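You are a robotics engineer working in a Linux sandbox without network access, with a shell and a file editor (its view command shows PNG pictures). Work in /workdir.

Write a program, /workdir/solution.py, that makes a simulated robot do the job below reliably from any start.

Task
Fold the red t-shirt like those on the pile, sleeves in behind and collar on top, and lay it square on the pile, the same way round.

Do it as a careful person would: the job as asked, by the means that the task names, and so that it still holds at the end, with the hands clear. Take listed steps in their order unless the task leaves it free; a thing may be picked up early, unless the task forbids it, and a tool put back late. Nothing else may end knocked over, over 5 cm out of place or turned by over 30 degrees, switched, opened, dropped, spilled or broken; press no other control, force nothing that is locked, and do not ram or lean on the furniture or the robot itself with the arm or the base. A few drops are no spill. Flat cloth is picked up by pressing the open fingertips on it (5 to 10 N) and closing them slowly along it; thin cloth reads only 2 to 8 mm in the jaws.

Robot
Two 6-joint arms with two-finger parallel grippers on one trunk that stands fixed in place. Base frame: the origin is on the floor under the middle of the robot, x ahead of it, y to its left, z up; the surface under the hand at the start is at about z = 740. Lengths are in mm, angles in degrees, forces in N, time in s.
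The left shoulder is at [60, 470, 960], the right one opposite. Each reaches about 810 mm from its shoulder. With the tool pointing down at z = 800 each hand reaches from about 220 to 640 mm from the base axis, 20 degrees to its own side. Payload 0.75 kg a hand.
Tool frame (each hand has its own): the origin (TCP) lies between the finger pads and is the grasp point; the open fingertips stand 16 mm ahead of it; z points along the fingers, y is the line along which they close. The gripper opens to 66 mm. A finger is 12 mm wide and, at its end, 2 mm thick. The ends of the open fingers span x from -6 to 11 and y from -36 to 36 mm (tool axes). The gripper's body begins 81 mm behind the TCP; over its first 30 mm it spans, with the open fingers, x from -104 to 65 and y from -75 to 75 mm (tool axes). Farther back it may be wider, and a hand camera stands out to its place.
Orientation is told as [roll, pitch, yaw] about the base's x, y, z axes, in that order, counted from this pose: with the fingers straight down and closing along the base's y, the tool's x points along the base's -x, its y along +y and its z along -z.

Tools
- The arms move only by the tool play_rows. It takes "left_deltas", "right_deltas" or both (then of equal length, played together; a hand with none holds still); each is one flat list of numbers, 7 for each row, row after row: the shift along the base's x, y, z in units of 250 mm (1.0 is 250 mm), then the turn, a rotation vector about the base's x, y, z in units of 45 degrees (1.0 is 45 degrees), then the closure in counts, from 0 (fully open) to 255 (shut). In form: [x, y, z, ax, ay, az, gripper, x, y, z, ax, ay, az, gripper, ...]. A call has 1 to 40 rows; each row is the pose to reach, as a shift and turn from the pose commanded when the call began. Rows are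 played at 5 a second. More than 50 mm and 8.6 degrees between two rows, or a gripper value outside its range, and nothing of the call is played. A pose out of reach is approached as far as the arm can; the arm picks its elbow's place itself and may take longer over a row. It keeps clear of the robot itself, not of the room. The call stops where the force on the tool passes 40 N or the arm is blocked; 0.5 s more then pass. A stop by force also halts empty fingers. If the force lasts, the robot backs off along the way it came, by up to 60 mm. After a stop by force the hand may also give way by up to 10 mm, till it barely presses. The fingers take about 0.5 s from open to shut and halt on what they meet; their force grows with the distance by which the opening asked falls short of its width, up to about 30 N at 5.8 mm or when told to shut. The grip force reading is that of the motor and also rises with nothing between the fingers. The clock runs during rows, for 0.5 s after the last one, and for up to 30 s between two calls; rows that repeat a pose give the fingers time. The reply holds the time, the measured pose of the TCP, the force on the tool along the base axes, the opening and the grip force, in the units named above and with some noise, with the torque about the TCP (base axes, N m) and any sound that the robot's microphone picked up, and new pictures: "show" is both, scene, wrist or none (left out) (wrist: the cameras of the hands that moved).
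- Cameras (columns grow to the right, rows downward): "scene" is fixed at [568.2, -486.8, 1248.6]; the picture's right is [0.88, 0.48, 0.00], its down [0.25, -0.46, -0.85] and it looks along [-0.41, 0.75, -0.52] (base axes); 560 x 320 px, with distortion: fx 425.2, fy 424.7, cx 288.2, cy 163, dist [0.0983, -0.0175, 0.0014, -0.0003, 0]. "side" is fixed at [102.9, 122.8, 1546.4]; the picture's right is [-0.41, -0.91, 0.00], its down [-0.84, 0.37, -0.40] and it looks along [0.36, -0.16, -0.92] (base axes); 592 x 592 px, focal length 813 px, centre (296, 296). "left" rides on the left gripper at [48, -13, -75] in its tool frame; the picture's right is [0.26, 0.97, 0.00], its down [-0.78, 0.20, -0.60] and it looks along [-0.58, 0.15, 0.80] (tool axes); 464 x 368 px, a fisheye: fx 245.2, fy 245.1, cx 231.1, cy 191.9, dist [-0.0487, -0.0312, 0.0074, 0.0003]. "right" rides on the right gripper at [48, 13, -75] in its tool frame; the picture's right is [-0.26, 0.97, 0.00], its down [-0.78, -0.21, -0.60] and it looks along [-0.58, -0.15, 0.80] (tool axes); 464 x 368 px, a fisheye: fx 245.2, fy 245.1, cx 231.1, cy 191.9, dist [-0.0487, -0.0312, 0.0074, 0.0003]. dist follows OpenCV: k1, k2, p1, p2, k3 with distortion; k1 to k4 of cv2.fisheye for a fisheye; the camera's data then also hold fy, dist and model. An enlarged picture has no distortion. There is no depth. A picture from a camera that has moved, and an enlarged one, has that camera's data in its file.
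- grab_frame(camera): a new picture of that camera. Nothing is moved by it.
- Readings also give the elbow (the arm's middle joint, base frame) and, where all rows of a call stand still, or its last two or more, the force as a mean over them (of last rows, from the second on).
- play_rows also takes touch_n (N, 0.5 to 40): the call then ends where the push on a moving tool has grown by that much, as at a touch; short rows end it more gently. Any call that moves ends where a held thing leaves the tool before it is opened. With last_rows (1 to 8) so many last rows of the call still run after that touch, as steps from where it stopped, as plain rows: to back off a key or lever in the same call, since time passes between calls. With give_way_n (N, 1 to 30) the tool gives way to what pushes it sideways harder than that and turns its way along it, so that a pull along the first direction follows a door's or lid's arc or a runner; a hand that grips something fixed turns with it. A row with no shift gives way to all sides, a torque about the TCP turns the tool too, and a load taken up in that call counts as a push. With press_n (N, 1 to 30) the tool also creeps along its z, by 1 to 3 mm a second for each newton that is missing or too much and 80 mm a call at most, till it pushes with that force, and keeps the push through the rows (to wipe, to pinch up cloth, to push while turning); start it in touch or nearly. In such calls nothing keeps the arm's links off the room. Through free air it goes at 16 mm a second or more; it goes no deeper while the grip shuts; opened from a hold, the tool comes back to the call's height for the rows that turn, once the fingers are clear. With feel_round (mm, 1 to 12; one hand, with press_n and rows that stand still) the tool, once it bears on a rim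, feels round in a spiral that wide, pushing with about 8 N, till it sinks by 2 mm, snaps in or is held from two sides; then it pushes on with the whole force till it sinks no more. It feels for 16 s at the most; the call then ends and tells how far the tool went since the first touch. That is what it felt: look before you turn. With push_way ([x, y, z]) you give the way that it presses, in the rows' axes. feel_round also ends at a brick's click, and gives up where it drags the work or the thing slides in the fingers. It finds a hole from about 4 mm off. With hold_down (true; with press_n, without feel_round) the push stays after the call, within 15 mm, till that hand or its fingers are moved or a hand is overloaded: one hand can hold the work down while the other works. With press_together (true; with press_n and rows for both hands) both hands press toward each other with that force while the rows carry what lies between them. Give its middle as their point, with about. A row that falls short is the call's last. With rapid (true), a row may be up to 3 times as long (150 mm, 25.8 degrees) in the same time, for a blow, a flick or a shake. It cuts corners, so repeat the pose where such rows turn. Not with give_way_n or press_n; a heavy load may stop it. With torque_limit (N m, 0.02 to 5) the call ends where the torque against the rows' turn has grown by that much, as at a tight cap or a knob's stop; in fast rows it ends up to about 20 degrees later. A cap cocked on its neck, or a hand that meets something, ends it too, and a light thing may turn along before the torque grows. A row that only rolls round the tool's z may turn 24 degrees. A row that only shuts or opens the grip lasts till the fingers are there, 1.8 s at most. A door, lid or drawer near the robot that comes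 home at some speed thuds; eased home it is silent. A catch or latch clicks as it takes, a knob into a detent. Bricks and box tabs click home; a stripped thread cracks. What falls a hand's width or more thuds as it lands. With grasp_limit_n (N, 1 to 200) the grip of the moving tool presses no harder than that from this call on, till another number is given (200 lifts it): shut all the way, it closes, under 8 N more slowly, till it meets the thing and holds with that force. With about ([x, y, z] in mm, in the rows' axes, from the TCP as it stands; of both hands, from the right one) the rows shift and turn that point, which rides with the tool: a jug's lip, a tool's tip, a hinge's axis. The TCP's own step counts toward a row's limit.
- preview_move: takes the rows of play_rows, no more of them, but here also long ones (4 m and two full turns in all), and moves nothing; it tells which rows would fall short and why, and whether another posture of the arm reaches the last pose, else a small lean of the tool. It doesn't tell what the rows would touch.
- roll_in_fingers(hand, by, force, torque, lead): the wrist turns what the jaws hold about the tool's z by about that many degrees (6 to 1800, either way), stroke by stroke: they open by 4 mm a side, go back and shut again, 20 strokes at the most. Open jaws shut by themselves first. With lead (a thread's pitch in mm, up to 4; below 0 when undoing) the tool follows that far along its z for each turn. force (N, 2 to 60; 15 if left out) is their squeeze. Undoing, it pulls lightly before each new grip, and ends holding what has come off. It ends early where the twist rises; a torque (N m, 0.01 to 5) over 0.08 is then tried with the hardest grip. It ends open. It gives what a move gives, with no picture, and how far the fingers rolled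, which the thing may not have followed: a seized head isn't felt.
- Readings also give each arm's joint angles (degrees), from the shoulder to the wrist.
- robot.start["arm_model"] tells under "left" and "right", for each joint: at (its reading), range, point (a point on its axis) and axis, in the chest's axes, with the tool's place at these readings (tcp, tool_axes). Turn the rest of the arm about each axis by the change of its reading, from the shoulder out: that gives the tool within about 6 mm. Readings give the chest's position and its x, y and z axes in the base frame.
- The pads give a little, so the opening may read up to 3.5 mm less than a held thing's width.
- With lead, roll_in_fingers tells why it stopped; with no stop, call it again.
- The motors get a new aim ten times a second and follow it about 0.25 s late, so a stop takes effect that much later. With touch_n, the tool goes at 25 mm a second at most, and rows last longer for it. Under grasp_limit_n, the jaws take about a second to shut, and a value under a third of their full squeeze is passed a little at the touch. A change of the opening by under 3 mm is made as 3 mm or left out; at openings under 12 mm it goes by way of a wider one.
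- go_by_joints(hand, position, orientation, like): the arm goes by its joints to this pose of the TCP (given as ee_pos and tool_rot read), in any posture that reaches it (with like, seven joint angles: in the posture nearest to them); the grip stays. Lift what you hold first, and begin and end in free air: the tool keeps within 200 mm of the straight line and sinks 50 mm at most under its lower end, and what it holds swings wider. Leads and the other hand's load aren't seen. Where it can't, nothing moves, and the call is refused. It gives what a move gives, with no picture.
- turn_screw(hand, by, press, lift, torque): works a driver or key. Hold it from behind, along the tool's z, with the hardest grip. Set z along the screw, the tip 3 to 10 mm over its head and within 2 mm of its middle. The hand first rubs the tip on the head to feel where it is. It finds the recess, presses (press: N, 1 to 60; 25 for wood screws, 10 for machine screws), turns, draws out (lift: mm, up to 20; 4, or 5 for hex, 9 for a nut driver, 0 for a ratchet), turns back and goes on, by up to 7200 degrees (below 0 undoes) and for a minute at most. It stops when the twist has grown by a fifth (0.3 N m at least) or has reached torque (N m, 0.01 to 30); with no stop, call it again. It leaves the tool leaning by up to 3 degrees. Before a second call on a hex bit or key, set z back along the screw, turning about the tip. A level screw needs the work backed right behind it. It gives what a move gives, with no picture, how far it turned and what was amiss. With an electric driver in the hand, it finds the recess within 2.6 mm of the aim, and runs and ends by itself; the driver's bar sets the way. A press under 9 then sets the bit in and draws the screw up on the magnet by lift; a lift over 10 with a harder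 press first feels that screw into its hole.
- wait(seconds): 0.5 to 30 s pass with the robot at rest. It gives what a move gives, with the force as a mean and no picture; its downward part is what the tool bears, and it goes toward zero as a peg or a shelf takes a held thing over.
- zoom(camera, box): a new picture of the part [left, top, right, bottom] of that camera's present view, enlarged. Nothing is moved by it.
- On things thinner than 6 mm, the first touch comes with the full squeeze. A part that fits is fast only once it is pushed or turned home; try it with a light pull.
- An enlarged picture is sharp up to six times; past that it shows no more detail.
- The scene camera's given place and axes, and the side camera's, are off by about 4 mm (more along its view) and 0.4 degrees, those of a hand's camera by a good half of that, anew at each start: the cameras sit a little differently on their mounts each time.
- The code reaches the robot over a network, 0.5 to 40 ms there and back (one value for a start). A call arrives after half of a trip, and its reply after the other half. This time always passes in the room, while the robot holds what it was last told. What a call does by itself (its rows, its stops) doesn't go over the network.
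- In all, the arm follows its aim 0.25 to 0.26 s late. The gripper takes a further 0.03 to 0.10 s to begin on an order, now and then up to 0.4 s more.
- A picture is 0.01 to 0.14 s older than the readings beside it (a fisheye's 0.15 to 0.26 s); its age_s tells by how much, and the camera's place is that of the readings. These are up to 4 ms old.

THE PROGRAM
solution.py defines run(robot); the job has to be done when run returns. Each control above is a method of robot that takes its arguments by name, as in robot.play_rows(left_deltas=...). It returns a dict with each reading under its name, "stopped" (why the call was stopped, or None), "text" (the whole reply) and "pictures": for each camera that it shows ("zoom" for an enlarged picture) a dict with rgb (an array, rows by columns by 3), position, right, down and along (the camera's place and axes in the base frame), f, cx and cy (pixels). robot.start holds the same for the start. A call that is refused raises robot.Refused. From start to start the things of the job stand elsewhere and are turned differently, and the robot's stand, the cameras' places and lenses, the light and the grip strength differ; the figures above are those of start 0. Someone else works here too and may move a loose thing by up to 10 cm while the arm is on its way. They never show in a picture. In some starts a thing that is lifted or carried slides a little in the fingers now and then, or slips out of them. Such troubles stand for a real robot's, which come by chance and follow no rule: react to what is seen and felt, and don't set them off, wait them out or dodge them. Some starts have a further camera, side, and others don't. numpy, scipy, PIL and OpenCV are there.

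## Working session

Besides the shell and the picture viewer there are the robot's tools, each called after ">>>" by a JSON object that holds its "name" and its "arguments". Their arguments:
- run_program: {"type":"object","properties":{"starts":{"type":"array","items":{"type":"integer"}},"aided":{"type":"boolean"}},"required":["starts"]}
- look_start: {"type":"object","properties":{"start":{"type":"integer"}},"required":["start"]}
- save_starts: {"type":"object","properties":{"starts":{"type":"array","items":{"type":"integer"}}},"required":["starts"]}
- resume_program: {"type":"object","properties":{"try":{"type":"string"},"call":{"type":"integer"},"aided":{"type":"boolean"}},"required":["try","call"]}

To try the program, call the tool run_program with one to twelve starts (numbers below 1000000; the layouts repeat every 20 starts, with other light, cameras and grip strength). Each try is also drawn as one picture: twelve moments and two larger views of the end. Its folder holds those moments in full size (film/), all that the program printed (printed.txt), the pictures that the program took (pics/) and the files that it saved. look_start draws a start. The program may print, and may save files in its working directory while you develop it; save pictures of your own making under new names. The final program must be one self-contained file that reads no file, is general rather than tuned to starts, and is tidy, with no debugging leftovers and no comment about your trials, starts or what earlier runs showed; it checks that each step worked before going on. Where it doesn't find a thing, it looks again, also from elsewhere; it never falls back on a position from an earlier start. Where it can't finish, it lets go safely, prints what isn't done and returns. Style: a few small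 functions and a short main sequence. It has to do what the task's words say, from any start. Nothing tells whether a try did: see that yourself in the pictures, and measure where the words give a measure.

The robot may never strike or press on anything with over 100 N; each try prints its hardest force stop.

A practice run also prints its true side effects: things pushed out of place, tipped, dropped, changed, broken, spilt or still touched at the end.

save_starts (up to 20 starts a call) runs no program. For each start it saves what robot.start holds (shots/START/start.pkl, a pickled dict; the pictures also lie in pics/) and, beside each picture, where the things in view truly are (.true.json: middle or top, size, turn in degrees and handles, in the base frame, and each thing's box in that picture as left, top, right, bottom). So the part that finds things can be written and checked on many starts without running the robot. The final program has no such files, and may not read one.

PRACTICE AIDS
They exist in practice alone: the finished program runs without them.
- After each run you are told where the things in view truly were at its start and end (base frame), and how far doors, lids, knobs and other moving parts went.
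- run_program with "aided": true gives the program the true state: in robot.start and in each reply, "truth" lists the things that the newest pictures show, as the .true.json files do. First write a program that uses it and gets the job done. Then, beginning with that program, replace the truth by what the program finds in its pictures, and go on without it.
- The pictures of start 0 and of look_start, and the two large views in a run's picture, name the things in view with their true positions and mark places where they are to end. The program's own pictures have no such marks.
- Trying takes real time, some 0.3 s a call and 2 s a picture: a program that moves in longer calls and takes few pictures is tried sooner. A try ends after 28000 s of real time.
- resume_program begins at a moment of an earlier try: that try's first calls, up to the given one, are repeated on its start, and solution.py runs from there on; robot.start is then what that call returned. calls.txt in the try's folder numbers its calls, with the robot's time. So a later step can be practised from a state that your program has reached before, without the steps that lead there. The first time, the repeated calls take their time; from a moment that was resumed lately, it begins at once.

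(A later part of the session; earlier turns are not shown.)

```bash
cd /workdir; cat dev/b_act.py
```

```text
# ---------------------------------------------------------------- the things

def folded_corner(across):
    """Where a side's crease meets the shoulder, which the fold draws down a little."""
    return vec(np.interp(across, HALF_SHIRT[5:2:-1, 1], HALF_SHIRT[5:2:-1, 0]) - 9, across)


class Shirt:
    """The shirt's pose and, for each folded side, its half width at the hem and at the shoulder."""

    def __init__(self, pose, sides):
        self.pose, self.sides = pose, sides

    @property
    def z(self):
        return TABLE + 1 + 1.5 * len(self.sides)

    def shape(self, sides=None):
        halves = {h: HALF_SHIRT for h in HANDS}
        for h, (near, far) in (sides or self.sides).items():
            halves[h] = np.array([(0, near), folded_corner(far), *HALF_SHIRT[5:]])
        return joined(halves['right'], halves['left'])

    def outline(self):
        return place(self.pose, self.shape())

    def locate(self, pics, anywhere=False):
        def sides(values):
            return dict(zip(self.sides, values[3:].reshape(-1, 2)))

        pose = rough_pose(self.shape(), pics, self.z, (280, 620, -220, 220), self.pose[2] + np.arange(-30, 31, 5) * (1 + anywhere))
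        values, views, seen = fit(lambda v: place(v, self.shape(sides(v))),
                                  np.concatenate([pose, *self.sides.values()]),
                                  np.r_[25, 25, 5, [20, 20] * len(self.sides)], pics, self.z)
        self.pose, self.sides = values[:3], sides(values)
        return views, seen


class Packet:
    """A folded shirt: the pose of its middle, heading for the collar, its size and its height."""

    def __init__(self, pose, z):
        self.pose, self.size, self.z = pose, vec(*FOLDED, 0), z

    @staticmethod
    def shape(size):
        half = HALF_FOLDED * size[:2] / FOLDED
        half[0, 1] += size[2]
        return joined(half, half)

    def outline(self):
        return place(self.pose, self.shape(self.size))

    def locate(self, pics, anywhere=False):
        (x, y, angle), (far, turn) = self.pose, (190, 45) if anywhere else (70, 25)
        pose = rough_pose(self.shape(self.size), pics, self.z, (x - far, x + far, y - far, y + far),
                          angle + np.arange(-turn, turn + 1, 5))
        views, seen = self.refine(pose, pics)
        if anywhere and self.quarter_turns(views):
            return self.refine(self.pose + (0, 0, 90 * self.quarter_turns(views)), pics)
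        return views, seen

    def refine(self, pose, pics):
        values, views, seen = fit(lambda v: place(v, self.shape(v[3:])), np.r_[pose, FOLDED, 0],
                                  vec(25, 25, 5, 15, 15, 8), pics, self.z, (24, 12, 8))
        self.pose, self.size = values[:3], values[3:]
        return views, seen

    def quarter_turns(self, pics):
        """A packet is nearly square, but its print lies away from the collar: how far the pose is off."""
        grid = np.dstack(np.meshgrid(*[np.arange(-81, 82, 3.0)] * 2))
        out = np.linalg.norm(grid, axis=2)
        printed = sum(cloth_at(pic, place(self.pose, grid), self.z) < 0 for pic in pics) * (out > 50) * (out < 82)
        middle = np.tensordot(printed, grid) / (printed.sum() + 40)
        P['print'] = middle, printed.sum()
        return round(heading(-middle) / 90) if np.linalg.norm(middle) > 20 else 0


def survey(arms, thing, anywhere=False):
    """Finds the thing on the table. The unfolded shirt also shows how each tool is truly turned."""
    pics = []
    for (x, y, z), gap, enough in (((300, 200, 1010), 66, 0.88), ((380, 220, 1000), 0, 0.75)):
        arms.move({h: [to((x, y * SIDE[h], z), 0, (0, 0), gap), to(rows=2)] for h in HANDS})
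        pics = pics[:2] + [arms.picture(c) for c in (*HANDS, *arms.fixed_cameras)]
        views, seen = thing.locate(pics, anywhere)
        if seen > enough:
            break
    else:
        raise Trouble('the shirt does not lie as it should')
    if isinstance(thing, Shirt):
        for pic, view in zip(pics[:2], views):
            frame = swing(pic['hand'], pic['tip'])
            change = Rot.from_matrix(camera_axes(view).T @ camera_axes(pic))
            arms.skew[pic['hand']] = frame.inv() * change * frame * arms.skew[pic['hand']]
    return thing


def look_down(arms, xy, height=260, yaw=0, lean=22):
    arms.move({'right': [to(at(xy + vec(3 * lean, 0), height), yaw, (lean, 0), 66), to(rows=2)]})
    return arms.picture('right')


def find_pile(arms):
    """Looks for the pile beside the shirt, then measures it from close by."""
    for spot in (vec(400, -430), vec(330, -580), vec(480, -330)):
        pile = Packet(vec(*spot, 0), PILE_TOP - 11)
        pics = [look_down(arms, spot)]
        if pile.locate(pics, anywhere=True)[1] > 0.4 and pile.pose[1] < -230:
            pics += [look_down(arms, place(pile.pose, near), height, pile.pose[2], 0)
                     for near, height in (((-60, -60), 110), ((0, 0), 180))]
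            if pile.locate(pics)[1] > 0.7:
                return pile
    raise Trouble('the pile is not found')


# ---------------------------------------------------------------- handling cloth

@dataclass
class Grip:
    """How a hand pinches a rim. Places and angles are the cloth's own."""
    edge: np.ndarray
    inward: np.ndarray
    yaw: float
    gap: float = 38          # opening of the fingers
    bite: float = 24         # how far inside the rim the inner finger lands
    tilt: float = 4          # lean that sets the outer finger lower
    stay: float = 0          # 0: the fingers close on their middle, 1: on the inner one
    thickness: float = 1     # what a good hold reads at least

    def held(self):
        return self.edge + self.inward * self.bite


@dataclass
class Flight:
    """How a hand lays what it holds over a crease."""
    arc: float               # height, as a share of the distance to the crease
    landing: float           # height at which it lets go
    beyond: float = 0
    roundness: float = 1.5
    twist: float = 1
    lean: tuple = (0, 0)
    wide: float = 0
    sweep: float = 24


def drag(arms, thing, pose, spots, level, taut=0):
    """Presses shut fingertips down to level on the spots (hand: place on the thing, yaw)
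    and draws the thing to pose."""
    middle = np.mean([spot for spot, _ in spots.values()], axis=0)
    start, end = place(thing.pose, middle), place(pose, middle)
    end = end + (9 if level < 30 else P['nover']) * unit(end - start)
    turn = pose[2] - thing.pose[2]

    def waypoint(h, t, height, rows=1):
        spot, yaw = spots[h]
        spot = spot - middle + unit(spot - middle) * taut * min(1, 6 * t)
        tip = at(start + (end - start) * t + turned(spot, thing.pose[2] + turn * t), level + height)
        return to(tip, yaw + turn * t, (0, 0), 0, rows)

    steps = np.linspace(0, 1, int(max(np.linalg.norm(end - start) / 16, abs(turn) / 5, 3)) + 1)
    if level > 30:
        arms.move({h: [waypoint(h, 0, 110), waypoint(h, 0, 23, 3), waypoint(h, 0, 0, 2), to()] for h in spots})
        arms.move({h: [waypoint(h, t, 0) for t in steps[1:]] + [to()] for h in spots})
        arms.move({h: [waypoint(h, 1, 110, 3)] for h in spots})
        return
    arms.move({h: [waypoint(h, 0, 110), waypoint(h, 0, 23, 3), waypoint(h, 0, 0, 2), to()]
               + [waypoint(h, t, 0) for t in steps[1:]] + [to(), waypoint(h, 1, 110, 3)] for h in spots})
    thing.pose = pose


def slide(arms, thing, pose, spots, level=-3, taut=2):
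    """Drags the thing over the table to pose and sees that it got there."""
    drag(arms, thing, pose, spots, level, taut)
    miss = survey(arms, thing).pose - pose
    if np.linalg.norm(miss[:2]) > 55 or abs(miss[2]) > 15:
        raise Trouble('the shirt did not follow the fingers')
    return thing


def bear_down(arms, hands, force=6):
    """Lowers those of the hands that don't yet press with this force."""
    for _ in range(2):
        light = [h for h in hands if arms.push(h) < force]
        if light:
            arms.move({h: [to(arms.aim[h][:3] - UP * min(force + 3 - arms.push(h), 8), rows=2)] for h in light})


def pinch_once(arms, thing, grips, hover):
    """Looks closely at each rim, presses on it and closes. Gives how far it lay from where thought."""
    edge, inward, half, mid, lean, shifts = {}, {}, {}, {}, {}, {}
    for h, g in grips.items():
        edge[h], inward[h] = place(thing.pose, g.edge), turned(g.inward, thing.pose[2])
        half[h] = turned((g.gap / 2, 0), g.tilt)
        mid[h] = at(edge[h] + inward[h] * (g.bite - half[h][0]), half[h][1])
        along = turned(inward[h], 90)
        along *= np.sign(along @ (shoulder(h) - mid[h])[:2])
        lean[h] = arms.reaching(h, mid[h] - np.r_[along * 6, 12], -inward[h] * g.tilt, along)
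    arms.move({h: [to(mid[h] + UP * hover, g.yaw + thing.pose[2], lean[h], g.gap), to(mid[h] + UP * (thing.z - TABLE + 35), rows=2), to(rows=2)]
               for h, g in grips.items()})
    for h in grips:
        shifts[h] = near_shift(arms.picture(h), thing.outline(), edge[h], thing.z)
        if shifts[h] is None:
            raise Trouble('the rim is not where it was seen')
        mid[h] += np.r_[shifts[h], 0]
    for heights in ((32, 16), (-7,)):
        arms.move({h: [to(mid[h] - arms.lag(h) * (1, 1, 0) + UP * z, rows=2) for z in heights] for h in grips})
    bear_down(arms, grips)
    shut = {h: vec(*(inward[h] * half[h][0] * g.stay), -0.8 * half[h][1]) for h, g in grips.items()}
    arms.move({h: [to(arms.aim[h][:3] + shut[h], gap=0, rows=5), to()] for h in grips})
    arms.move({h: [to(at(mid[h] + shut[h], 10), rows=2)] for h in grips})
    return shifts


def pinch(arms, thing, grips):
    """Pinches till each hand holds its rim, with a deeper bite after a miss."""
    shifts, todo = {}, grips
    for hover, tilt in ((110, -3), (60, 6), (60, 0)):
        shifts.update(pinch_once(arms, thing, todo, hover))
        todo = {h: g for h, g in todo.items() if arms.gap(h) < (g.thickness if tilt else 1)}
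        if not todo:
            return shifts
        for h, g in todo.items():
            if arms.gap(h) > EMPTY:
                let_go(arms, {h: -25 * turned(g.inward, thing.pose[2])}, 40)
            g.gap, g.bite, g.tilt = min(g.gap + 6, 66), g.bite + 4, g.tilt + tilt
    raise Trouble('the cloth could not be pinched')


def let_go(arms, sweeps, rise=100):
    """Opens, sweeps the pinched rim flat and rises."""
    tips = {h: arms.aim[h][:3] + np.r_[sweep, 8] for h, sweep in sweeps.items()}
    arms.move({h: [to(gap=min(arms.gap(h) + 20, 66)), to(tip, rows=3), to(tip + UP * rise, lean=(0, 0), rows=3)] for h, tip in tips.items()})


def mirrored(vector, way):
    return vector - 2 * way * (vector @ way)


def drift_of_hem(arms, shirt):
    """How far the hem lies to one side of where it is thought to be."""
    corners = {h: place(shirt.pose, (0, s * shirt.sides[h][0])) for h, s in SIDE.items()}
    shifts = [near_shift(arms.picture(h), shirt.outline(), corners[h], shirt.z) for h in HANDS]
    note('drift', shifts)
    shifts = [shift for shift in shifts if shift is not None]
    if not shifts:
        raise Trouble('the hem is not where it was seen')
    return np.mean(shifts, axis=0) * (0, 1)


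def fold(arms, shirt, grips, flights, crease, pose, steps=14, carry=14, drift=None):
    """Pinches two places of the rim, draws the shirt to pose and lays them over the crease,
    which is given as a point and the way across it. `drift` tells in flight how to mend the aim."""
    shifts = pinch(arms, shirt, grips)
    way = turned(crease[1], pose[2])
    pull, over, sweeps = {}, {}, {}
    for h, g in grips.items():
        f, inward = flights[h], turned(g.inward, pose[2])
        radius = (crease[0] - g.held()) @ crease[1]
        a = place(pose, g.held() + (0, f.wide * SIDE[h]))
        a, b = a + shifts[h], a + way * (2 * radius + f.beyond) + (shifts[h] if not drift else (shifts[h] - shifts[OTHER[h]]) / 4)
        yaw, twist = g.yaw + pose[2], 2 * f.twist * wrapped(heading(way) - heading(inward))
        pull[h] = [to(at(a, carry), yaw, (0, 0), rows=max(np.linalg.norm(at(a) - arms.aim[h][:3]) / 20, 2))]
        over[h] = np.array([to(at(a + (b - a) * t, radius * f.arc * (1 - abs(2 * t - 1) ** f.roundness) + carry + (f.landing - carry) * t),
                            yaw + twist * t, vec(*f.lean) * t) for t in np.linspace(0, 1, steps + 1)[1:]])
        sweeps[h] = -f.sweep * mirrored(inward, way)
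    arms.move(pull, holding=grips)
    shirt.pose = pose
    try:
        if drift:
            flown = round(0.6 * steps)
            arms.move({h: over[h][:flown] for h in over}, holding=grips)
            mend = np.linspace(0.4, 1, steps - flown)[:, None] * np.r_[drift(arms, shirt), np.zeros(6)]
            over = {h: over[h][flown:] + mend for h in over}
        arms.move(over, holding=grips)
    except Trouble:
        arms.move(pull)
        raise
    let_go(arms, sweeps)


def fold_side(arms, shirt, hand):
    """Folds that hand's side of the shirt, with its sleeve, onto the back."""
    s, other = SIDE[hand], OTHER[hand]
    if shirt.sides:
        slide(arms, shirt, vec(229, -112 * s, 0), {other: (vec(320, -10), 0), hand: (vec(70, -8), 0)})
    else:
        slide(arms, shirt, vec(228, -100 * s, 0), {other: (vec(325, -170 * s), 0), hand: (vec(70, -75 * s), 0)})
    cuff = HALF_SHIRT[2:4] * (1, s)
    along = unit(cuff[1] - cuff[0])
    grips = {hand: Grip(cuff[0] + P['s'] * (cuff[1] - cuff[0]), turned(along, -90 * s), heading(along)),
             other: Grip(vec(26, s * HALF_SHIRT[0, 1]), vec(0, -s), 0)}
    flights = {hand: Flight(P['arc1'], 19 + 5 * len(shirt.sides), beyond=P['b1'], twist=P['tw1']),
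               other: Flight(0.8, 16, beyond=0, lean=(0, -25 * s))}
    fold(arms, shirt, grips, flights, (vec(0, s * CREASE), vec(0, -s)), vec(203, 0, 0))
    return survey(arms, Shirt(shirt.pose, {**shirt.sides, hand: vec(CREASE, CREASE)}))


def fold_collar(arms, shirt):
    """Lays the shoulders onto the hem, along the strip's own middle line."""
    hem_offset, top_offset = (shirt.sides['left'] - shirt.sides['right']) / 2
    axis = unit(vec(420, top_offset - hem_offset))
    pose = vec(*place(shirt.pose, axis * (245 - shirt.pose[0])), shirt.pose[2])
    grips, flights = {}, {}
    for h, s in SIDE.items():
        slant = 33 * s - shirt.pose[2]
        grips[h] = Grip(folded_corner(shirt.sides[h][1]) * (1, s), turned((-1, 0), slant), 90 * s + slant,
                        gap=P['kgap'], bite=P['kbite'], stay=0.4, thickness=2.2)
        flights[h] = Flight(P['karc'], P['kland'], beyond=P['kb'], roundness=2, twist=0.6, lean=(0, 15 * s), wide=P['kwide'])
    fold(arms, shirt, grips, flights, (vec(0, hem_offset) + 216 * axis, -axis), pose, 22, 18, drift_of_hem)
    return survey(arms, Packet(vec(*place(pose, (100, hem_offset)), pose[2] + 180), TABLE + 12))


def turn_round(arms, packet):
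    """Turns the packet across, pressing on opposite corners, so that a crease corner faces the right arm."""
    pose = vec(470, -30, 87)
    halfway = (packet.pose[2] + pose[2]) / 2
    corners = np.array([(-1, -1), (1, -1), (1, 1), (-1, 1)]) * (FOLDED / 2 - (42, 32)) - (6, 0)
    corner = min(corners, key=lambda c: abs(wrapped(heading(c) + halfway - 85)))
    yaw = wrapped(heading(corner) + packet.pose[2] - 90)
    return slide(arms, packet, pose, {'left': (corner, yaw), 'right': (-corner - (12, 0), yaw)}, level=-1, taut=3)


def trail(start, end, held, count=50):
    """Plans how to tow a packet by its point `held`, so that it trails from pose start to pose end.
    It swings round on the table, so as to go up the pile as straight as the arm's reach allows."""
    share = (np.arange(count) + 0.5) / count
    corner = place(end, FOLDED / 2)

    def follow(plan):
        length = plan[0] * 100
        steer = np.interp(share, np.linspace(0, 1, len(plan) - 1), plan[1:])
        turns = np.sin(steer) * length / count / TRAILING
        ways = np.radians(start[2] + heading(held)) + np.cumsum(turns) - turns / 2 + steer
        path = place(start, held) + np.cumsum(np.c_[np.cos(ways), np.sin(ways)], axis=0) * length / count
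        return path, start[2] + np.degrees(np.cumsum(turns)), np.degrees(steer), length * (share[-1] - share)

    def flaws(plan):
        path, angles, steer, to_go = follow(plan)
        reach = np.linalg.norm(path - shoulder('right')[:2], axis=1)
        before, aside = turned(path - corner, -end[2] - heading(FOLDED)).T
        swing_aloft = 0.1 * (np.interp(-270, -to_go, angles) - end[2]) - 6
        return np.r_[path[-1] - place(end, held + unit(held) * P['cb']), 2 * (angles[-1] - swing_aloft - end[2]),
                     np.maximum(reach - 715, 0) / 3, 3 * np.diff(plan[1:]), plan[0] / 2,
                     (steer / np.interp(to_go, (220, 400), (P['near'], P['far']))) ** 3,
                     np.minimum(aside, 0) / 20 * np.exp(-(before / 50) ** 2)]

    plans = [least_squares(flaws, np.r_[length, np.linspace(first, -0.8, 6), -0.4, -0.2, -0.2]) for length, first in ((6, 0), (9, 0.8))]
    path, angles, steer, to_go = follow(min(plans, key=lambda plan: plan.cost).x)
    rest = to_go[np.argmin(np.linalg.norm(path - corner, axis=1))]
    heights = np.interp(to_go, (0, rest * P['cpeak'], rest + 20, rest + 140), (PILE_TOP - TABLE + P['cland'], P['ch'], P['h0'], 14))
    P['steer'], P['k'] = steer, np.argmin(np.linalg.norm(path - corner, axis=1))
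    return [at(p, z) for p, z in zip(path, heights)], angles


def stack(arms, packet):
    """Takes the packet by a corner of its crease and tows it up onto the pile."""
    pile = find_pile(arms)
    grip = Grip(packet.shape(packet.size)[0], unit(vec(1, 1)), -45, gap=58, bite=44, tilt=P['ctilt'], stay=0.3, thickness=4)
    pinch(arms, packet, {'right': grip})
    tips, angles = trail(packet.pose, pile.pose, grip.held())
    note('tow', packet.pose, pile.pose, grip.held(), P['steer'][::5], 'turn at corner', angles[P['k']] - pile.pose[2])
    try:
        arms.move({'right': [to(tip, grip.yaw + angle, (0, 0)) for tip, angle in zip(tips, angles)]}, holding=['right'])
    except Trouble:
        angle = arms.aim['right'][3] - grip.yaw
        packet.pose = vec(*(arms.tip('right')[:2] - turned(grip.held(), angle)), angle)
        raise
    let_go(arms, {'right': -32 * turned(grip.inward, pile.pose[2])})
    return pile


def top_of(arms, pile):
    """How the new shirt lies on the pile."""
    top = Packet(pile.pose, PILE_TOP + 16)
    if top.locate([look_down(arms, pile.pose[:2]), look_down(arms, pile.pose[:2], 200, pile.pose[2], 0)])[1] < 0.5:
        raise Trouble('it is not seen on the pile')
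    return top


def best_spot(top, pose):
    """The place from which one fingertip draws the packet most nearly to pose."""
    shift, turn = turned(pose[:2] - top.pose[:2], -top.pose[2]), np.radians(pose[2] - top.pose[2])
    spots = rim(np.array([(-1, -1), (1, -1), (1, 1), (-1, 1)]) * (FOLDED / 2 - (48, 36)) - (10, 0))[0]
    levers = turned(spots, 90)
    strokes = shift + turn * levers
    spins = np.sum(levers * strokes, axis=1) / (GYRATION ** 2 + np.sum(spots ** 2, axis=1))
    left_over = abs(spins - turn) * np.hypot(np.linalg.norm(spots, axis=1), GYRATION)
    leading = np.sum(spots * strokes, axis=1) / np.linalg.norm(strokes, axis=1)
    return spots[np.argmin(left_over - leading / 15)]


def square_up(arms, pile):
    """Nudges the new shirt with a fingertip till it lies square on the pile."""
    goal = vec(*place(pile.pose, (-4, -2)), pile.pose[2])
    for nudges_left in (3, 2, 1, 0):
        top = top_of(arms, pile)
        off = np.linalg.norm(top.outline() - place(goal, top.shape(top.size)), axis=1).max()
        if off < P['nok'] or not nudges_left:
            break
        spot = best_spot(top, goal)
        note('nudge', round(off), spot, turned(place(goal, spot) - place(top.pose, spot), -pile.pose[2]))
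        drag(arms, top, goal, {'right': (spot, pile.pose[2])}, PILE_TOP - TABLE + P['nlevel'])
    if off > 25:
        raise Trouble('it does not lie square on the pile')


# ---------------------------------------------------------------- the job

def stand_clear(arms):
    """Lets go where the hands are and raises them."""
    arms.move({h: [to(gap=max(arms.aim[h][6], 24), rows=2), to((KEEP, KEEP, max(arms.aim[h][2], 920)), rows=4)] for h in HANDS})


def insist(step, arms, thing, *details):
    """Does a step. After a mishap it lets go and, if the thing still lies as before, begins anew."""
    for _ in range(2):
        try:
            return step(arms, thing, *details)
        except Trouble as trouble:
            print(f'{step.__name__}: {trouble}; trying again')
            stand_clear(arms)
            survey(arms, thing, anywhere=True)
    return step(arms, thing, *details)


def run(robot):
    arms, undone = Arms(robot), 'The shirt is not folded'
    try:
        shirt = survey(arms, Shirt(vec(200, 0, 0), {}), anywhere=True)
        shirt = insist(fold_side, arms, shirt, 'right')
        shirt = insist(fold_side, arms, shirt, 'left')
        packet = insist(fold_collar, arms, shirt)
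        undone = 'The shirt is folded but not stacked as it should be'
        packet = insist(turn_round, arms, packet)
        square_up(arms, insist(stack, arms, packet))
        print('The shirt is folded and lies on the pile.')
    except (Trouble, robot.Refused) as trouble:
        print(f'{undone}: {trouble}.')
        with suppress(Trouble, robot.Refused):
            stand_clear(arms)
```

```bash
cd /workdir; cat dev/c_dev.py dev/e15.py dev/mk.py dev/mock.py
```

```text
import time, builtins, traceback, sys
np.set_printoptions(precision=1, suppress=True, linewidth=220)
def note(*a):
    with open('log.txt','a') as f: builtins.print(*a,file=f)
def snap(arms,*cams):
    for c in cams:
        if c in HANDS or c in arms.fixed_cameras: arms.picture(c)
T0=time.time(); TR={}
def truth(arms,which):
    if which!='folded' and 'red' in TR: t=TR['red']; note('TRUE red',{k:t[k] for k in t if k not in('name','box')})
    if which!='red' and 'top' in TR: t=TR['top']; note('TRUE top',t['centre'],t['yaw']+90,t['tilt'])
_picture=Arms.picture
def picture(s,camera):
    g=s.robot.grab_frame
    class R:
        def grab_frame(_,camera):
            r=g(camera=camera)
            for t in r.get('truth') or []:
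                if t['name'].startswith('red'): TR['red']=t
                if t['name'].startswith('folded') and t['centre'][2]>783: TR['top']=t
            return r
    real=s.robot; s.robot=R()
    try: return _picture(s,camera)
    finally: s.robot=real
Arms.picture=picture
_play=Arms.play
def play(s,aims):
    try: return _play(s,aims)
    finally:
        l=s.reading; fr=sys._getframe(2)
        for h in aims: note(f"  {fr.f_code.co_name}:{fr.f_lineno} t={l['time_s']:.1f}/{time.time()-T0:.0f} {h[0]} aim={s.aim[h][:6]} lag={s.lag(h)} F={l[h+'_wrist_force']} gap={s.gap(h)}")
        x=[x for x in l['text'].split('\n') if x and not x.startswith(('left_','right_','time_s','chest','left joints','right joints'))]
        if x: note('   >>',l['stopped'],x)
Arms.play=play
def _logged(cls):
    loc=cls.locate
    def locate(s,pics,anywhere=False):
        v,seen=loc(s,pics,anywhere); note('survey' if s.z<770 else 'pile',s.pose,getattr(s,'sides',None),getattr(s,'size',None),'seen',round(seen,2)); truth(None,'red' if s.z<770 else 'folded'); return v,seen
    cls.locate=locate
_logged(Shirt); _logged(Packet)
_po=pinch_once
def pinch_once(arms,thing,grips,hover):
    r=_po(arms,thing,grips,hover)
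    for h in grips: note('pinch',h,arms.gap(h),'shift',r[h],'lean',arms.aim[h][4:6],'skew',np.degrees(arms.skew[h].as_rotvec()))
    return r
def variant(robot): return VARIANT.get(tuple(int(round(v)) for v in robot.start['pictures']['scene']['position'][:2]),0)
P={}

def print(*a): note('PRINT',*a); builtins.print(*a)
_run=run
def run(robot):
    v=VAR[variant(robot)]; P.update(BASE); P.update(v); note(v)
    if P.get('noside'):
        _i=Arms.__init__
        def init(s,r):
            _i(s,r); s.fixed_cameras=[c for c in s.fixed_cameras if c!='side']
        Arms.__init__=init
        _p=Arms.picture
        def pic(s,c):
            r=_p(s,c)
            if c=='scene': _p(s,'side')
            return r
        Arms.picture=pic
    try: _run(robot)
    except Exception: note(traceback.format_exc()); print('CRASH')
_cp=square_up
def square_up(arms,pile):
    try: _cp(arms,pile)
    finally:
        truth(arms,'both')
        arms.move({'right':[to(at(pile.pose[:2]+turned((-40,-130),pile.pose[2]),170),pile.pose[2]+90,turned((0,-25),pile.pose[2])),to(rows=2)]}); snap(arms,'right')
BASE=dict(s=0.84,arc1=0.65,b1=-4,tw1=1.15,kgap=52,kbite=38,karc=0.9,kland=32,kb=24,kwide=4,
  ctilt=10,cland=14,cb=14,near=17,far=62,h0=103,ch=127,cpeak=0.5,nok=8,nlevel=3,nover=5)
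VAR=[dict(nlevel=(1,5,9)[i%3],**({'noside':1} if i%4==0 else {})) for i in range(12)]
import sys,pickle
# mk.py lib exp starts...
lib,exp=sys.argv[1:3]; keys={}
for n,i in enumerate(sys.argv[3:]):
    s=pickle.load(open(f'/workdir/shots/{i}/start.pkl','rb')); keys[tuple(int(round(v)) for v in s['pictures']['scene']['position'][:2])]=n
open('/workdir/solution.py','w').write(''.join(open('/workdir/dev/'+l).read()+'\n' for l in lib.split(','))+f'\nVARIANT={keys!r}\n'+open('/workdir/dev/'+exp).read())
import sys,os,pickle,numpy as np,cv2
from scipy.spatial.transform import Rotation as Rot
from cam import start
st=int(sys.argv[1]); os.makedirs('/tmp/mock',exist_ok=True); os.chdir('/tmp/mock'); open('log.txt','w').close()
G={}; exec(compile(open('/workdir/solution.py').read(),'solution.py','exec'),G)
D=G['FINGERS_DOWN']
class Arm:
    def __init__(s,m):
        s.m=m; s.q0=np.radians(m['at']); s.q=s.q0.copy(); s.ax=np.array(m['axis']); s.pt=np.array(m['point'])+[0,0,960]
        s.p0=np.array(m['tcp'])+[0,0,960]; s.R0=Rot.from_matrix(np.array(m['tool_axes']).T); s.rng=np.array(m['range']); s.ext=np.array([[999.,-999]]*7)
    def fk(s,q):
        R=np.eye(3); t=np.zeros(3); A=[];Pt=[]
        for i in range(7):
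            A.append(R@s.ax[i]); Pt.append(R@s.pt[i]+t)
            r=Rot.from_rotvec(s.ax[i]*(q[i]-s.q0[i])).as_matrix(); t=t+R@(s.pt[i]-r@s.pt[i]); R=R@r
        p=R@s.p0+t; A=np.array(A); return p,Rot.from_matrix(R)*s.R0,np.vstack([np.cross(A,p-np.array(Pt)).T,A.T*200])
    def ik(s,p,R):
        for _ in range(30):
            a,b,J=s.fk(s.q); e=np.r_[p-a,(R*b.inv()).as_rotvec()*200]
            if np.linalg.norm(e)<.3: break
            s.q=s.q+np.clip(np.linalg.solve(J.T@J+30*np.eye(7),J.T@e),-.3,.3)
        d=np.degrees(s.q); s.ext[:,0]=np.minimum(s.ext[:,0],d); s.ext[:,1]=np.maximum(s.ext[:,1],d)
        bad=[i for i in range(7) if i!=2 and not s.rng[i,0]+1.5<d[i]<s.rng[i,1]-1.5]
        return (bad,d.round(),round(np.linalg.norm(e))) if bad or np.linalg.norm(e)>2 else None
class Robot:
    class Refused(Exception): pass
    def __init__(s):
        s.start=start(st); s.t=0; s.n=0
        import json,glob
        tr=[t for f in glob.glob(f'/workdir/shots/{st}/pics/*.true.json') for t in (lambda d: d if isinstance(d,list) else d.get('things',d))(json.load(open(f)))]
        s.start['truth']=tr; s.r={k:v for k,v in s.start.items() if k!='pictures'}
        s.arm={h:Arm(s.start['arm_model'][h]) for h in ('left','right')}
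        s.cam={}
        for h in s.arm:
            p=s.start['pictures'][h]; R=Rot.from_euler('xyz',s.r[h+'_tool_rot'],degrees=True).as_matrix()
            s.cam[h]=(R.T@(np.array(p['position'])-s.r[h+'_ee_pos']),{k:R.T@p[k] for k in('right','down','along')})
    def play_rows(s,**kw):
        for h in s.arm:
            if h+'_deltas' not in kw: continue
            rows=np.array(kw[h+'_deltas']).reshape(-1,7); assert len(rows)<=40
            d=np.diff(np.vstack([np.zeros(7),rows]),axis=0); assert np.linalg.norm(d[:,:3],axis=1).max()*250<50,'long'
            p0=np.array(s.r[h+'_ee_pos']); R0=Rot.from_euler('xyz',s.r[h+'_tool_rot'],degrees=True); told=False; Rp=R0
            for row in rows:
                p=p0+row[:3]*250; R=Rot.from_rotvec(np.radians(row[3:6]*45))*R0; assert np.degrees((R*Rp.inv()).magnitude())<8.6; Rp=R
                b=s.arm[h].ik(p,R*D)
                if b and not told:
                    f=sys._getframe(1)
                    while f.f_code.co_name in('move','must','play'): f=f.f_back
                    print('LIMIT',f.f_code.co_name,f.f_lineno,h,p.round(),b); told=True
            s.r[h+'_ee_pos']=list(p); s.r[h+'_tool_rot']=list(R.as_euler('xyz',degrees=True)); s.r[h+'_wrist_force']=[0,0,7]; s.r[h+'_finger_gap']=max(5.5,66*(1-rows[-1,6]/255))
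        os.environ.get('ROWS') and print(sys._getframe(3).f_code.co_name,len(rows),end='; '); s.t+=len(rows)*.2+.5; s.n+=1; s.r['time_s']=s.t; s.r['text']=''; s.r['stopped']=None; return dict(s.r)
    def grab_frame(s,camera):
        p=dict(s.start['pictures'][camera]); s.n+=1
        if camera in s.cam:
            R=Rot.from_euler('xyz',s.r[camera+'_tool_rot'],degrees=True).as_matrix(); o,A=s.cam[camera]
            p['position']=list(R@o+s.r[camera+'_ee_pos']); p.update({k:list(R@v) for k,v in A.items()})
        im=np.full_like(p['rgb'],(200,180,140))
        for poly,z in WORLD():
            X=np.dstack(np.meshgrid(np.arange(poly[:,0].min(),poly[:,0].max(),.5),np.arange(poly[:,1].min(),poly[:,1].max(),.5)))
            m=np.zeros(X.shape[:2],np.uint8); cv2.fillPoly(m,[np.int32((poly-X[0,0])*2)],1); Q=X[m>0]
            u,v=G['pixels'](p,np.c_[Q,np.full(len(Q),z)]); u=np.int32(u+.5); v=np.int32(v+.5); ok=(u>=0)&(v>=0)&(u<im.shape[1])&(v<im.shape[0])
            k=np.zeros(im.shape[:2],np.uint8); k[v[ok],u[ok]]=1; im[cv2.morphologyEx(k,cv2.MORPH_CLOSE,np.ones((3,3)))>0]=(190,70,65)
        p['rgb']=im; return {**s.r,'pictures':{camera:p}}
true=G['Shirt'](np.array([190.,0,0]),{}); rb=Robot()
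pl=max((t for t in rb.start['truth'] if t['name'].startswith('folded')),key=lambda t:t['centre'][2],default=dict(centre=[456,-419,792],yaw=-113)); PILE=np.array([*pl['centre'][:2],pl['yaw']+90])
W={'t':true}
def WORLD(): return [(W['t'].outline(),W['t'].z),(G['place'](PILE,np.array([(-115,-95),(115,-95),(115,95),(-115,95.)])),802)]
_v,_f=G['survey'],G['fold']
def survey(arms,thing,anywhere=False):
    if sys._getframe(1).f_code.co_name=='slide': W['t'].pose=thing.pose.copy()
    return _v(arms,thing,anywhere)
def fold(arms,shirt,grips,flights,crease,pose,*z):
    r=_f(arms,shirt,grips,flights,crease,pose,*z); true.pose=pose.copy(); a,b=crease
    if abs(b[1])>.5: true.sides['left' if a[1]>0 else 'right']=np.array([abs(a[1]),abs(a[1])])
    else: W['t']=G['Packet'](np.r_[G['place'](pose,(108,0)),pose[2]+180],753)
    return r
G['survey'],G['fold']=survey,fold
G['run'](rb); print(st,'time',round(rb.t),'calls',rb.n,'pile',PILE)
if len(sys.argv)>2:
    for h in rb.arm: print(h,rb.arm[h].ext.round().T)
```

```bash
cd /workdir/dev; python3 mock.py 22; grep -v "^  " /tmp/mock/log.txt | tail -20; cat ck.py; cat pt.py
```

```text
stack: the pile is not found; trying again
stack: the pile is not found; trying again
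The shirt is folded but not stacked as it should be: the pile is not found.
22 time 115 calls 102 pile [ 305. -353.    1.]
TRUE top [305.0, -353.0, 792.0] 1.0 0
PRINT stack: the pile is not found; trying again
survey [468.5 -29.7  87.1] None [231.9 191.4   0. ] seen 1.0
TRUE red {'centre': [421.0, 0.0, 742.0], 'corners': [[536.0, -253.0, 743.0], [536.0, 252.0, 743.0], [190.0, 166.0, 742.0], [189.0, -167.0, 742.0]], 'top_z': 748.0, 'own_corners': [[189.0, -167.0, 742.0], [190.0, 166.0, 742.0], [536.0, 252.0, 743.0], [536.0, -253.0, 743.0]], 'lies_open': 1.0, 'neck': [624.0, 0.0, 742.0]}
pile [ 317.4 -362.2   12.2] None [227.8 201.3  -1.6] seen 0.31
TRUE top [305.0, -353.0, 792.0] 1.0 0
pile [ 331.8 -353.3   92.2] None [230.3 184.4   4. ] seen 0.36
TRUE top [305.0, -353.0, 792.0] 1.0 0
pile [ 312.4 -364.9    3.5] None [227.  186.6   1. ] seen 0.2
TRUE top [305.0, -353.0, 792.0] 1.0 0
PRINT stack: the pile is not found; trying again
survey [468.4 -29.7  87.1] None [231.9 191.3  -0. ] seen 1.0
TRUE red {'centre': [421.0, 0.0, 742.0], 'corners': [[536.0, -253.0, 743.0], [536.0, 252.0, 743.0], [190.0, 166.0, 742.0], [189.0, -167.0, 742.0]], 'top_z': 748.0, 'own_corners': [[189.0, -167.0, 742.0], [190.0, 166.0, 742.0], [536.0, 252.0, 743.0], [536.0, -253.0, 743.0]], 'lies_open': 1.0, 'neck': [624.0, 0.0, 742.0]}
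pile [ 317.4 -362.2   12.2] None [227.8 201.3  -1.6] seen 0.31
TRUE top [305.0, -353.0, 792.0] 1.0 0
pile [ 331.8 -353.3   92.2] None [230.3 184.4   4. ] seen 0.36
TRUE top [305.0, -353.0, 792.0] 1.0 0
pile [ 312.4 -364.9    3.5] None [227.  186.6   1. ] seen 0.2
TRUE top [305.0, -353.0, 792.0] 1.0 0
PRINT The shirt is folded but not stacked as it should be: the pile is not found.
import sys,re,ast,numpy as np
np.set_printoptions(precision=0,suppress=True,linewidth=250,sign=' ')
def rot(v,a): c,s=np.cos(np.radians(a)),np.sin(np.radians(a)); return np.asarray(v,float)@np.array([[c,s],[-s,c]])
for st in sys.argv[2:]:
    L=open(f'/workdir/runs/{sys.argv[1]}_start{st}/log.txt').read().split('\n')
    t=[i for i,l in enumerate(L) if l.startswith('tow')]
    if not t: print(st,'no tow'); continue
    arr=lambda l: [np.array(x.split(),float) for x in re.findall(r'\[([^\]]*)\]',l)]
    pile=arr(L[t[-1]])[1]; top=lambda l: np.array([*ast.literal_eval(re.search(r'\[.*\]',l)[0])[:2],float(l.split()[-2])])
    T0=top([l for l in L[:t[-1]] if l.startswith('TRUE top')][-1]); out=[]
    for i in range(t[-1],len(L)):
        if L[i].startswith('nudge'): out.append('   '+L[i])
        if L[i].startswith('pile'):
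            p,size=arr(L[i]); red=[l for l in L[i:] if l.startswith('TRUE red')][0]; T=top([l for l in L[i:] if l.startswith('TRUE top')][0]); r=ast.literal_eval(red[9:])
            c=rot(np.array(r['corners'])[:,:2]-T0[:2],-T0[2]); c=c[np.argsort(np.arctan2(c[:,1],c[:,0]))]; RR,FR,FL,RL=c
            a=np.degrees(np.arctan2(*(FR+FL-RR-RL)[::-1])); b=np.degrees(np.arctan2(*(FL+RL-FR-RR)[::-1]))-90
            out.append(f"{st:>3} est {rot(p[:2]-pile[:2],-pile[2])} {p[2]-pile[2]:5.1f} size {size} {L[i].split()[-1]} | true {c.mean(0)+(11,0)} ang {a:4.0f} {b:4.0f} RR{RR} FR{FR} FL{FL} RL{RL} h {r['top_z']-802:.0f} | top {rot(T[:2]-T0[:2],-T0[2])} {T[2]-T0[2]:.0f}".replace('. ',' ').replace('.]',']'))
    print('\n'.join(out))
import numpy as np,cv2,os,time
os.chdir('/tmp/mock')
G={}; exec(open('/workdir/solution.py').read(),G); P=G['P']; place=G['place']; vec=G['vec']; turned=G['turned']
import sys
piles=eval(sys.argv[1]) if len(sys.argv)>1 else [p for p in [(383,-409,-30),(456,-419,-23),(462,-462,-17),(449,-423,-5)] for _ in range(3)]
ims=[]
R=np.array([(-114,-95),(114,-95),(114,95),(-114,95.)])
for pl,v in zip(piles,G['VAR']):
    P.update(G['BASE']); P.update(v); held=vec(-79,-62); st=vec(470,-35,90); pl=vec(*pl); t0=time.time()
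    tips,ang=G['trail'](st,pl,held); tips=np.array(tips); im=np.full((330,400,3),255,np.uint8); f=lambda p:np.int32(np.c_[(150-np.atleast_2d(p)[:,1])/2,(860-np.atleast_2d(p)[:,0])/2])
    cv2.polylines(im,[f(place(pl,R))],True,(0,0,255),2); cv2.polylines(im,[f(place(st,R))],True,(0,160,0),1); k=P['k']
    for j in (np.argmax(tips[:,2]>761),k): cv2.polylines(im,[f(tips[j,:2]+turned(R-held,ang[j]))],True,(0,160,0),1)
    for t in tips: cv2.circle(im,tuple(f(t[:2])[0].tolist()),2,(int((t[2]-741)*1.9),0,0),-1)
    print(pl,'steer',P['steer'][::5].round(),'turn@corner',round(ang[k]-pl[2]),'end',(turned(tips[-1,:2]-pl[:2],-pl[2])).round(),round(ang[-1]-pl[2],1),'reach',np.linalg.norm(tips[:,:2]-(60,-470),axis=1).max().round(),round(time.time()-t0,2)); ims.append(im)
cv2.imwrite('/workdir/dev/m1.png',np.vstack([np.hstack(ims[i:i+3]) for i in (0,3,6,9)]))
```

```bash
cd /workdir; grep -n "^pile\|^tow" runs/019_start2/log.txt runs/019_start18/log.txt runs/019_start17/log.txt runs/019_start9/log.txt; ls runs/019_start2/pics | tail -20; cat dev/mix.py
```

```text
runs/019_start2/log.txt:100:pile [ 306.1 -352.5    2.4] None [229.9 184.4   3.3] seen 0.56
runs/019_start2/log.txt:104:pile [ 307.1 -357.1    3.6] None [215.5 184.4   4.3] seen 1.0
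runs/019_start2/log.txt:112:tow [465.7 -37.3  90. ] [ 307.1 -357.1    3.6] [-74.5 -64.5] [ 72.7  32.4 -31.4 -69.1 -79.2 -72.6 -38.8 -10.5  -2.5  -7.3] turn at corner 4.710434612660082
runs/019_start2/log.txt:118:pile [ 302.8 -372.9   -0.9] None [229.9 206.7  -0.9] seen 0.64
runs/019_start18/log.txt:105:pile [ 306.9 -369.9    0.8] None [230.6 185.6   3.9] seen 0.6
runs/019_start18/log.txt:109:pile [ 304.  -378.3    1.6] None [219.1 187.1   4.1] seen 1.0
runs/019_start18/log.txt:117:tow [464.7 -35.9  90.9] [ 304.  -378.3    1.6] [-77.9 -69.1] [ 64.1  25.  -32.6 -65.6 -74.4 -69.8 -38.1  -8.   -0.4  -7. ] turn at corner 0.03209370613698126
runs/019_start18/log.txt:123:pile [ 303.9 -395.    -0.5] None [233.2 199.3   8.7] seen 0.67
runs/019_start17/log.txt:113:pile [ 464.5 -460.5  -18. ] None [217.5 190.5  -0.4] seen 0.93
runs/019_start17/log.txt:117:pile [ 461.9 -463.3  -16.1] None [218.5 189.8   1.4] seen 1.0
runs/019_start17/log.txt:126:tow [470.8 -33.7  88.6] [ 461.9 -463.3  -16.1] [-83.  -60.1] [ 63.7  27.  -16.6 -25.5 -30.5 -67.5 -53.8 -30.1 -22.  -24.2] turn at corner 46.08164387121946
runs/019_start17/log.txt:132:pile [ 454.1 -453.   -13.8] None [220.1 211.   -2.3] seen 0.78
runs/019_start9/log.txt:100:pile [ 340.5 -445.6   16.9] None [223.3 185.2   4.2] seen 0.82
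runs/019_start9/log.txt:104:pile [ 338.6 -441.7   15.7] None [220.2 187.8   3.5] seen 0.96
runs/019_start9/log.txt:112:tow [456.6 -35.5  96.2] [ 338.6 -441.7   15.7] [-76.8 -60.1] [-23.6 -34.6 -44.3 -43.6 -33.8 -20.6 -14.6 -15.4 -16.5 -16.9] turn at corner 25.14035129069152
runs/019_start9/log.txt:118:pile [ 326.5 -435.2   20.1] None [217.5 210.4  -2.1] seen 0.84
088_right.json
088_right.png
089_scene.json
089_scene.png
090_side.json
090_side.png
092_right.json
092_right.png
094_right.json
094_right.png
097_right.json
097_right.png
099_right.json
099_right.png
111_right.json
111_right.png
113_right.json
113_right.png
115_right.json
115_right.png
import sys,glob
from cam import *; from montage import montage
run=sys.argv[1]; ims=[];L=[]; what=sys.argv[2].split(','); cols=int(sys.argv[3]); w=int(sys.argv[4])
for st in sys.argv[5:]:
    d=f'/workdir/runs/{run}_start{st}/pics/'
    for k in what:
        cam={'s':'side','l':'left','r':'right','e':'right','c':'scene'}[k[0]]; fs=sorted(glob.glob(d+f'*_{cam}.png'))
        try: f=fs[int(k[1:] or -1)]
        except IndexError: ims.append(np.zeros((300,330,3),np.uint8)); L.append(''); continue
        p=load(f); c=p['position']
        if k[0]=='s': im=topview(p,z=750,x0=190,x1=690,y0=-275,y1=275,s=1.6)
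        elif k[0]=='e':
            import re
            t=open(f'/workdir/runs/{run}_start{st}/printed.txt').read()
            im=topview(p,z=815,x0=c[0]-250,x1=c[0]+130,y0=c[1]-210,y1=c[1]+210,s=1.25)
        elif k[0]=='c': im=p['rgb'][:,:350]
        else: im=p['rgb'][0:320,55:405]
        ims.append(im); L.append(f'{st} {f[-len(cam)-8:-4]}')
montage(ims,'/workdir/dev/m1.png',cols,w,L)
```

```bash
cd /workdir/dev; python3 -c "
import cv2,numpy as np
f=lambda s,n: cv2.imread(f'/workdir/runs/019_start{s}/pics/{n:03d}_right.png')
cv2.imwrite('m1.png',np.vstack([np.hstack([f(2,n) for n in ns]) for ns in ((92,94,97),(111,113,115))]))"
```

```text
(no output)
```

View /workdir/dev/m1.png

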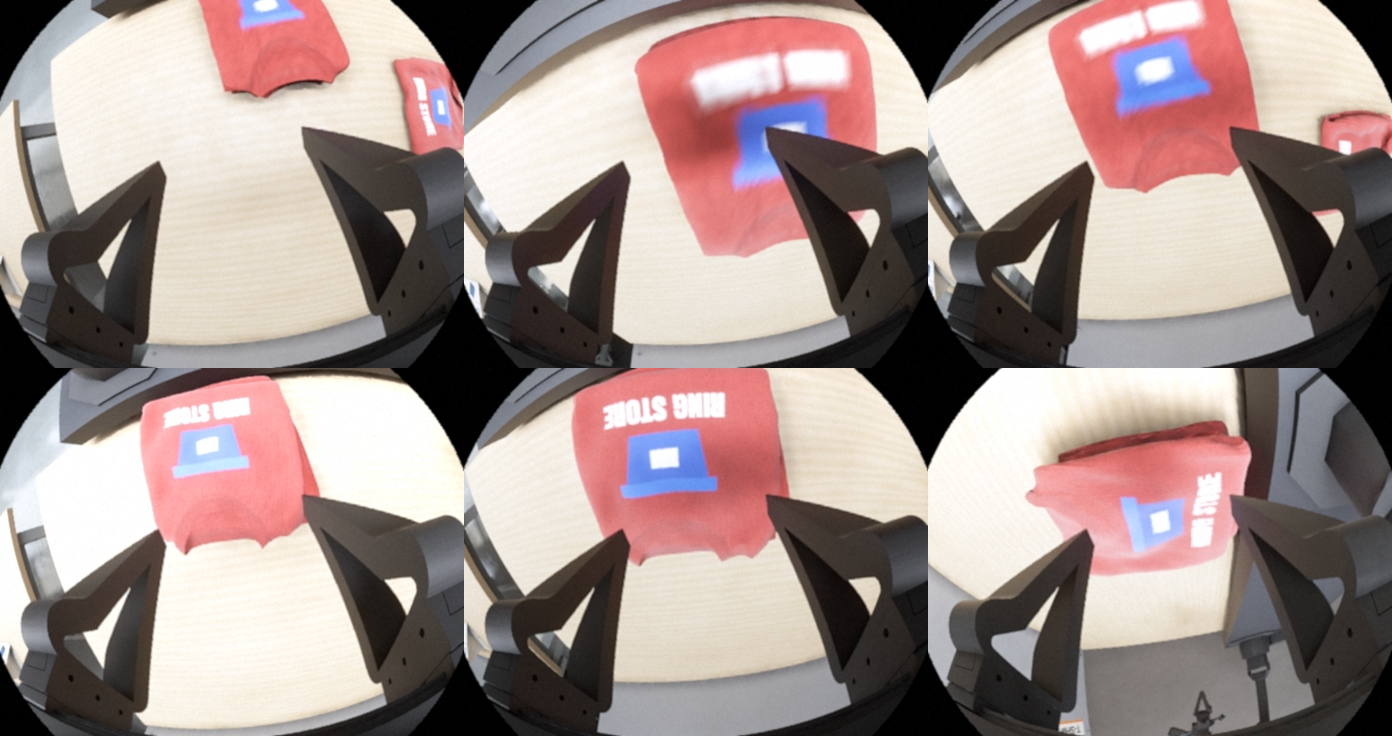

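```bash
cd /workdir; sed -i 's/for spot in (vec(400, -430), vec(330, -580), vec(480, -330)):/for spot in (vec(355, -420), vec(280, -380), vec(450, -500)):/' dev/b_act.py; python3 dev/mk.py a_base.py,b_act.py,c_dev.py e15.py 22 18 14 30 32 37 29 31 23 24 27 28; cd dev; for s in 22 18 37 29 32; do python3 mock.py $s; grep "^pile" /tmp/mock/log.txt | head -4; done
```

```text
The shirt is folded and lies on the pile.
22 time 120 calls 92 pile [ 305. -353.    1.]
pile [ 319.2 -352.8    1.9] None [225.5 199.3  10.6] seen 0.73
pile [ 310.4 -351.6    1.2] None [249.2 199.4  11.8] seen 0.76
pile [ 310.  -351.5    1.2] None [230.3 181.9   9.9] seen 0.93
The shirt is folded and lies on the pile.
18 time 120 calls 92 pile [ 307. -377.    1.]
pile [ 321.7 -378.7    1.7] None [226.  199.1  10.3] seen 0.73
pile [ 313.1 -376.8    0.9] None [249.4 199.1  11.6] seen 0.75
pile [ 313.1 -376.1    0.9] None [230.  182.1   9.5] seen 0.95
The shirt is folded and lies on the pile.
37 time 121 calls 92 pile [ 462. -462.  -17.]
pile [ 466.8 -461.3  -17.3] None [249.4 197.7  11.2] seen 0.98
pile [ 469.7 -464.7  -16.7] None [252.8 200.4  11.2] seen 1.0
pile [ 467.8 -462.5  -16.9] None [229.4 182.5   9.4] seen 0.76
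The shirt is folded and lies on the pile.
29 time 120 calls 92 pile [ 342. -442.   16.]
pile [ 346.7 -441.8   16.7] None [244.4 199.7   9.7] seen 0.87
pile [ 348.5 -440.3   16.2] None [252.  200.3  10.9] seen 0.91
pile [ 347.2 -439.6   16.1] None [230.3 183.1   9.4] seen 0.91
The shirt is folded and lies on the pile.
32 time 121 calls 92 pile [ 456. -419.  -23.]
pile [ 458.4 -421.6  -23.2] None [245.8 199.   10.8] seen 0.96
pile [ 463.1 -422.2  -22.7] None [252.6 200.5  11.1] seen 1.0
pile [ 461.2 -420.2  -22.9] None [229.4 182.1   9.7] seen 0.78
```

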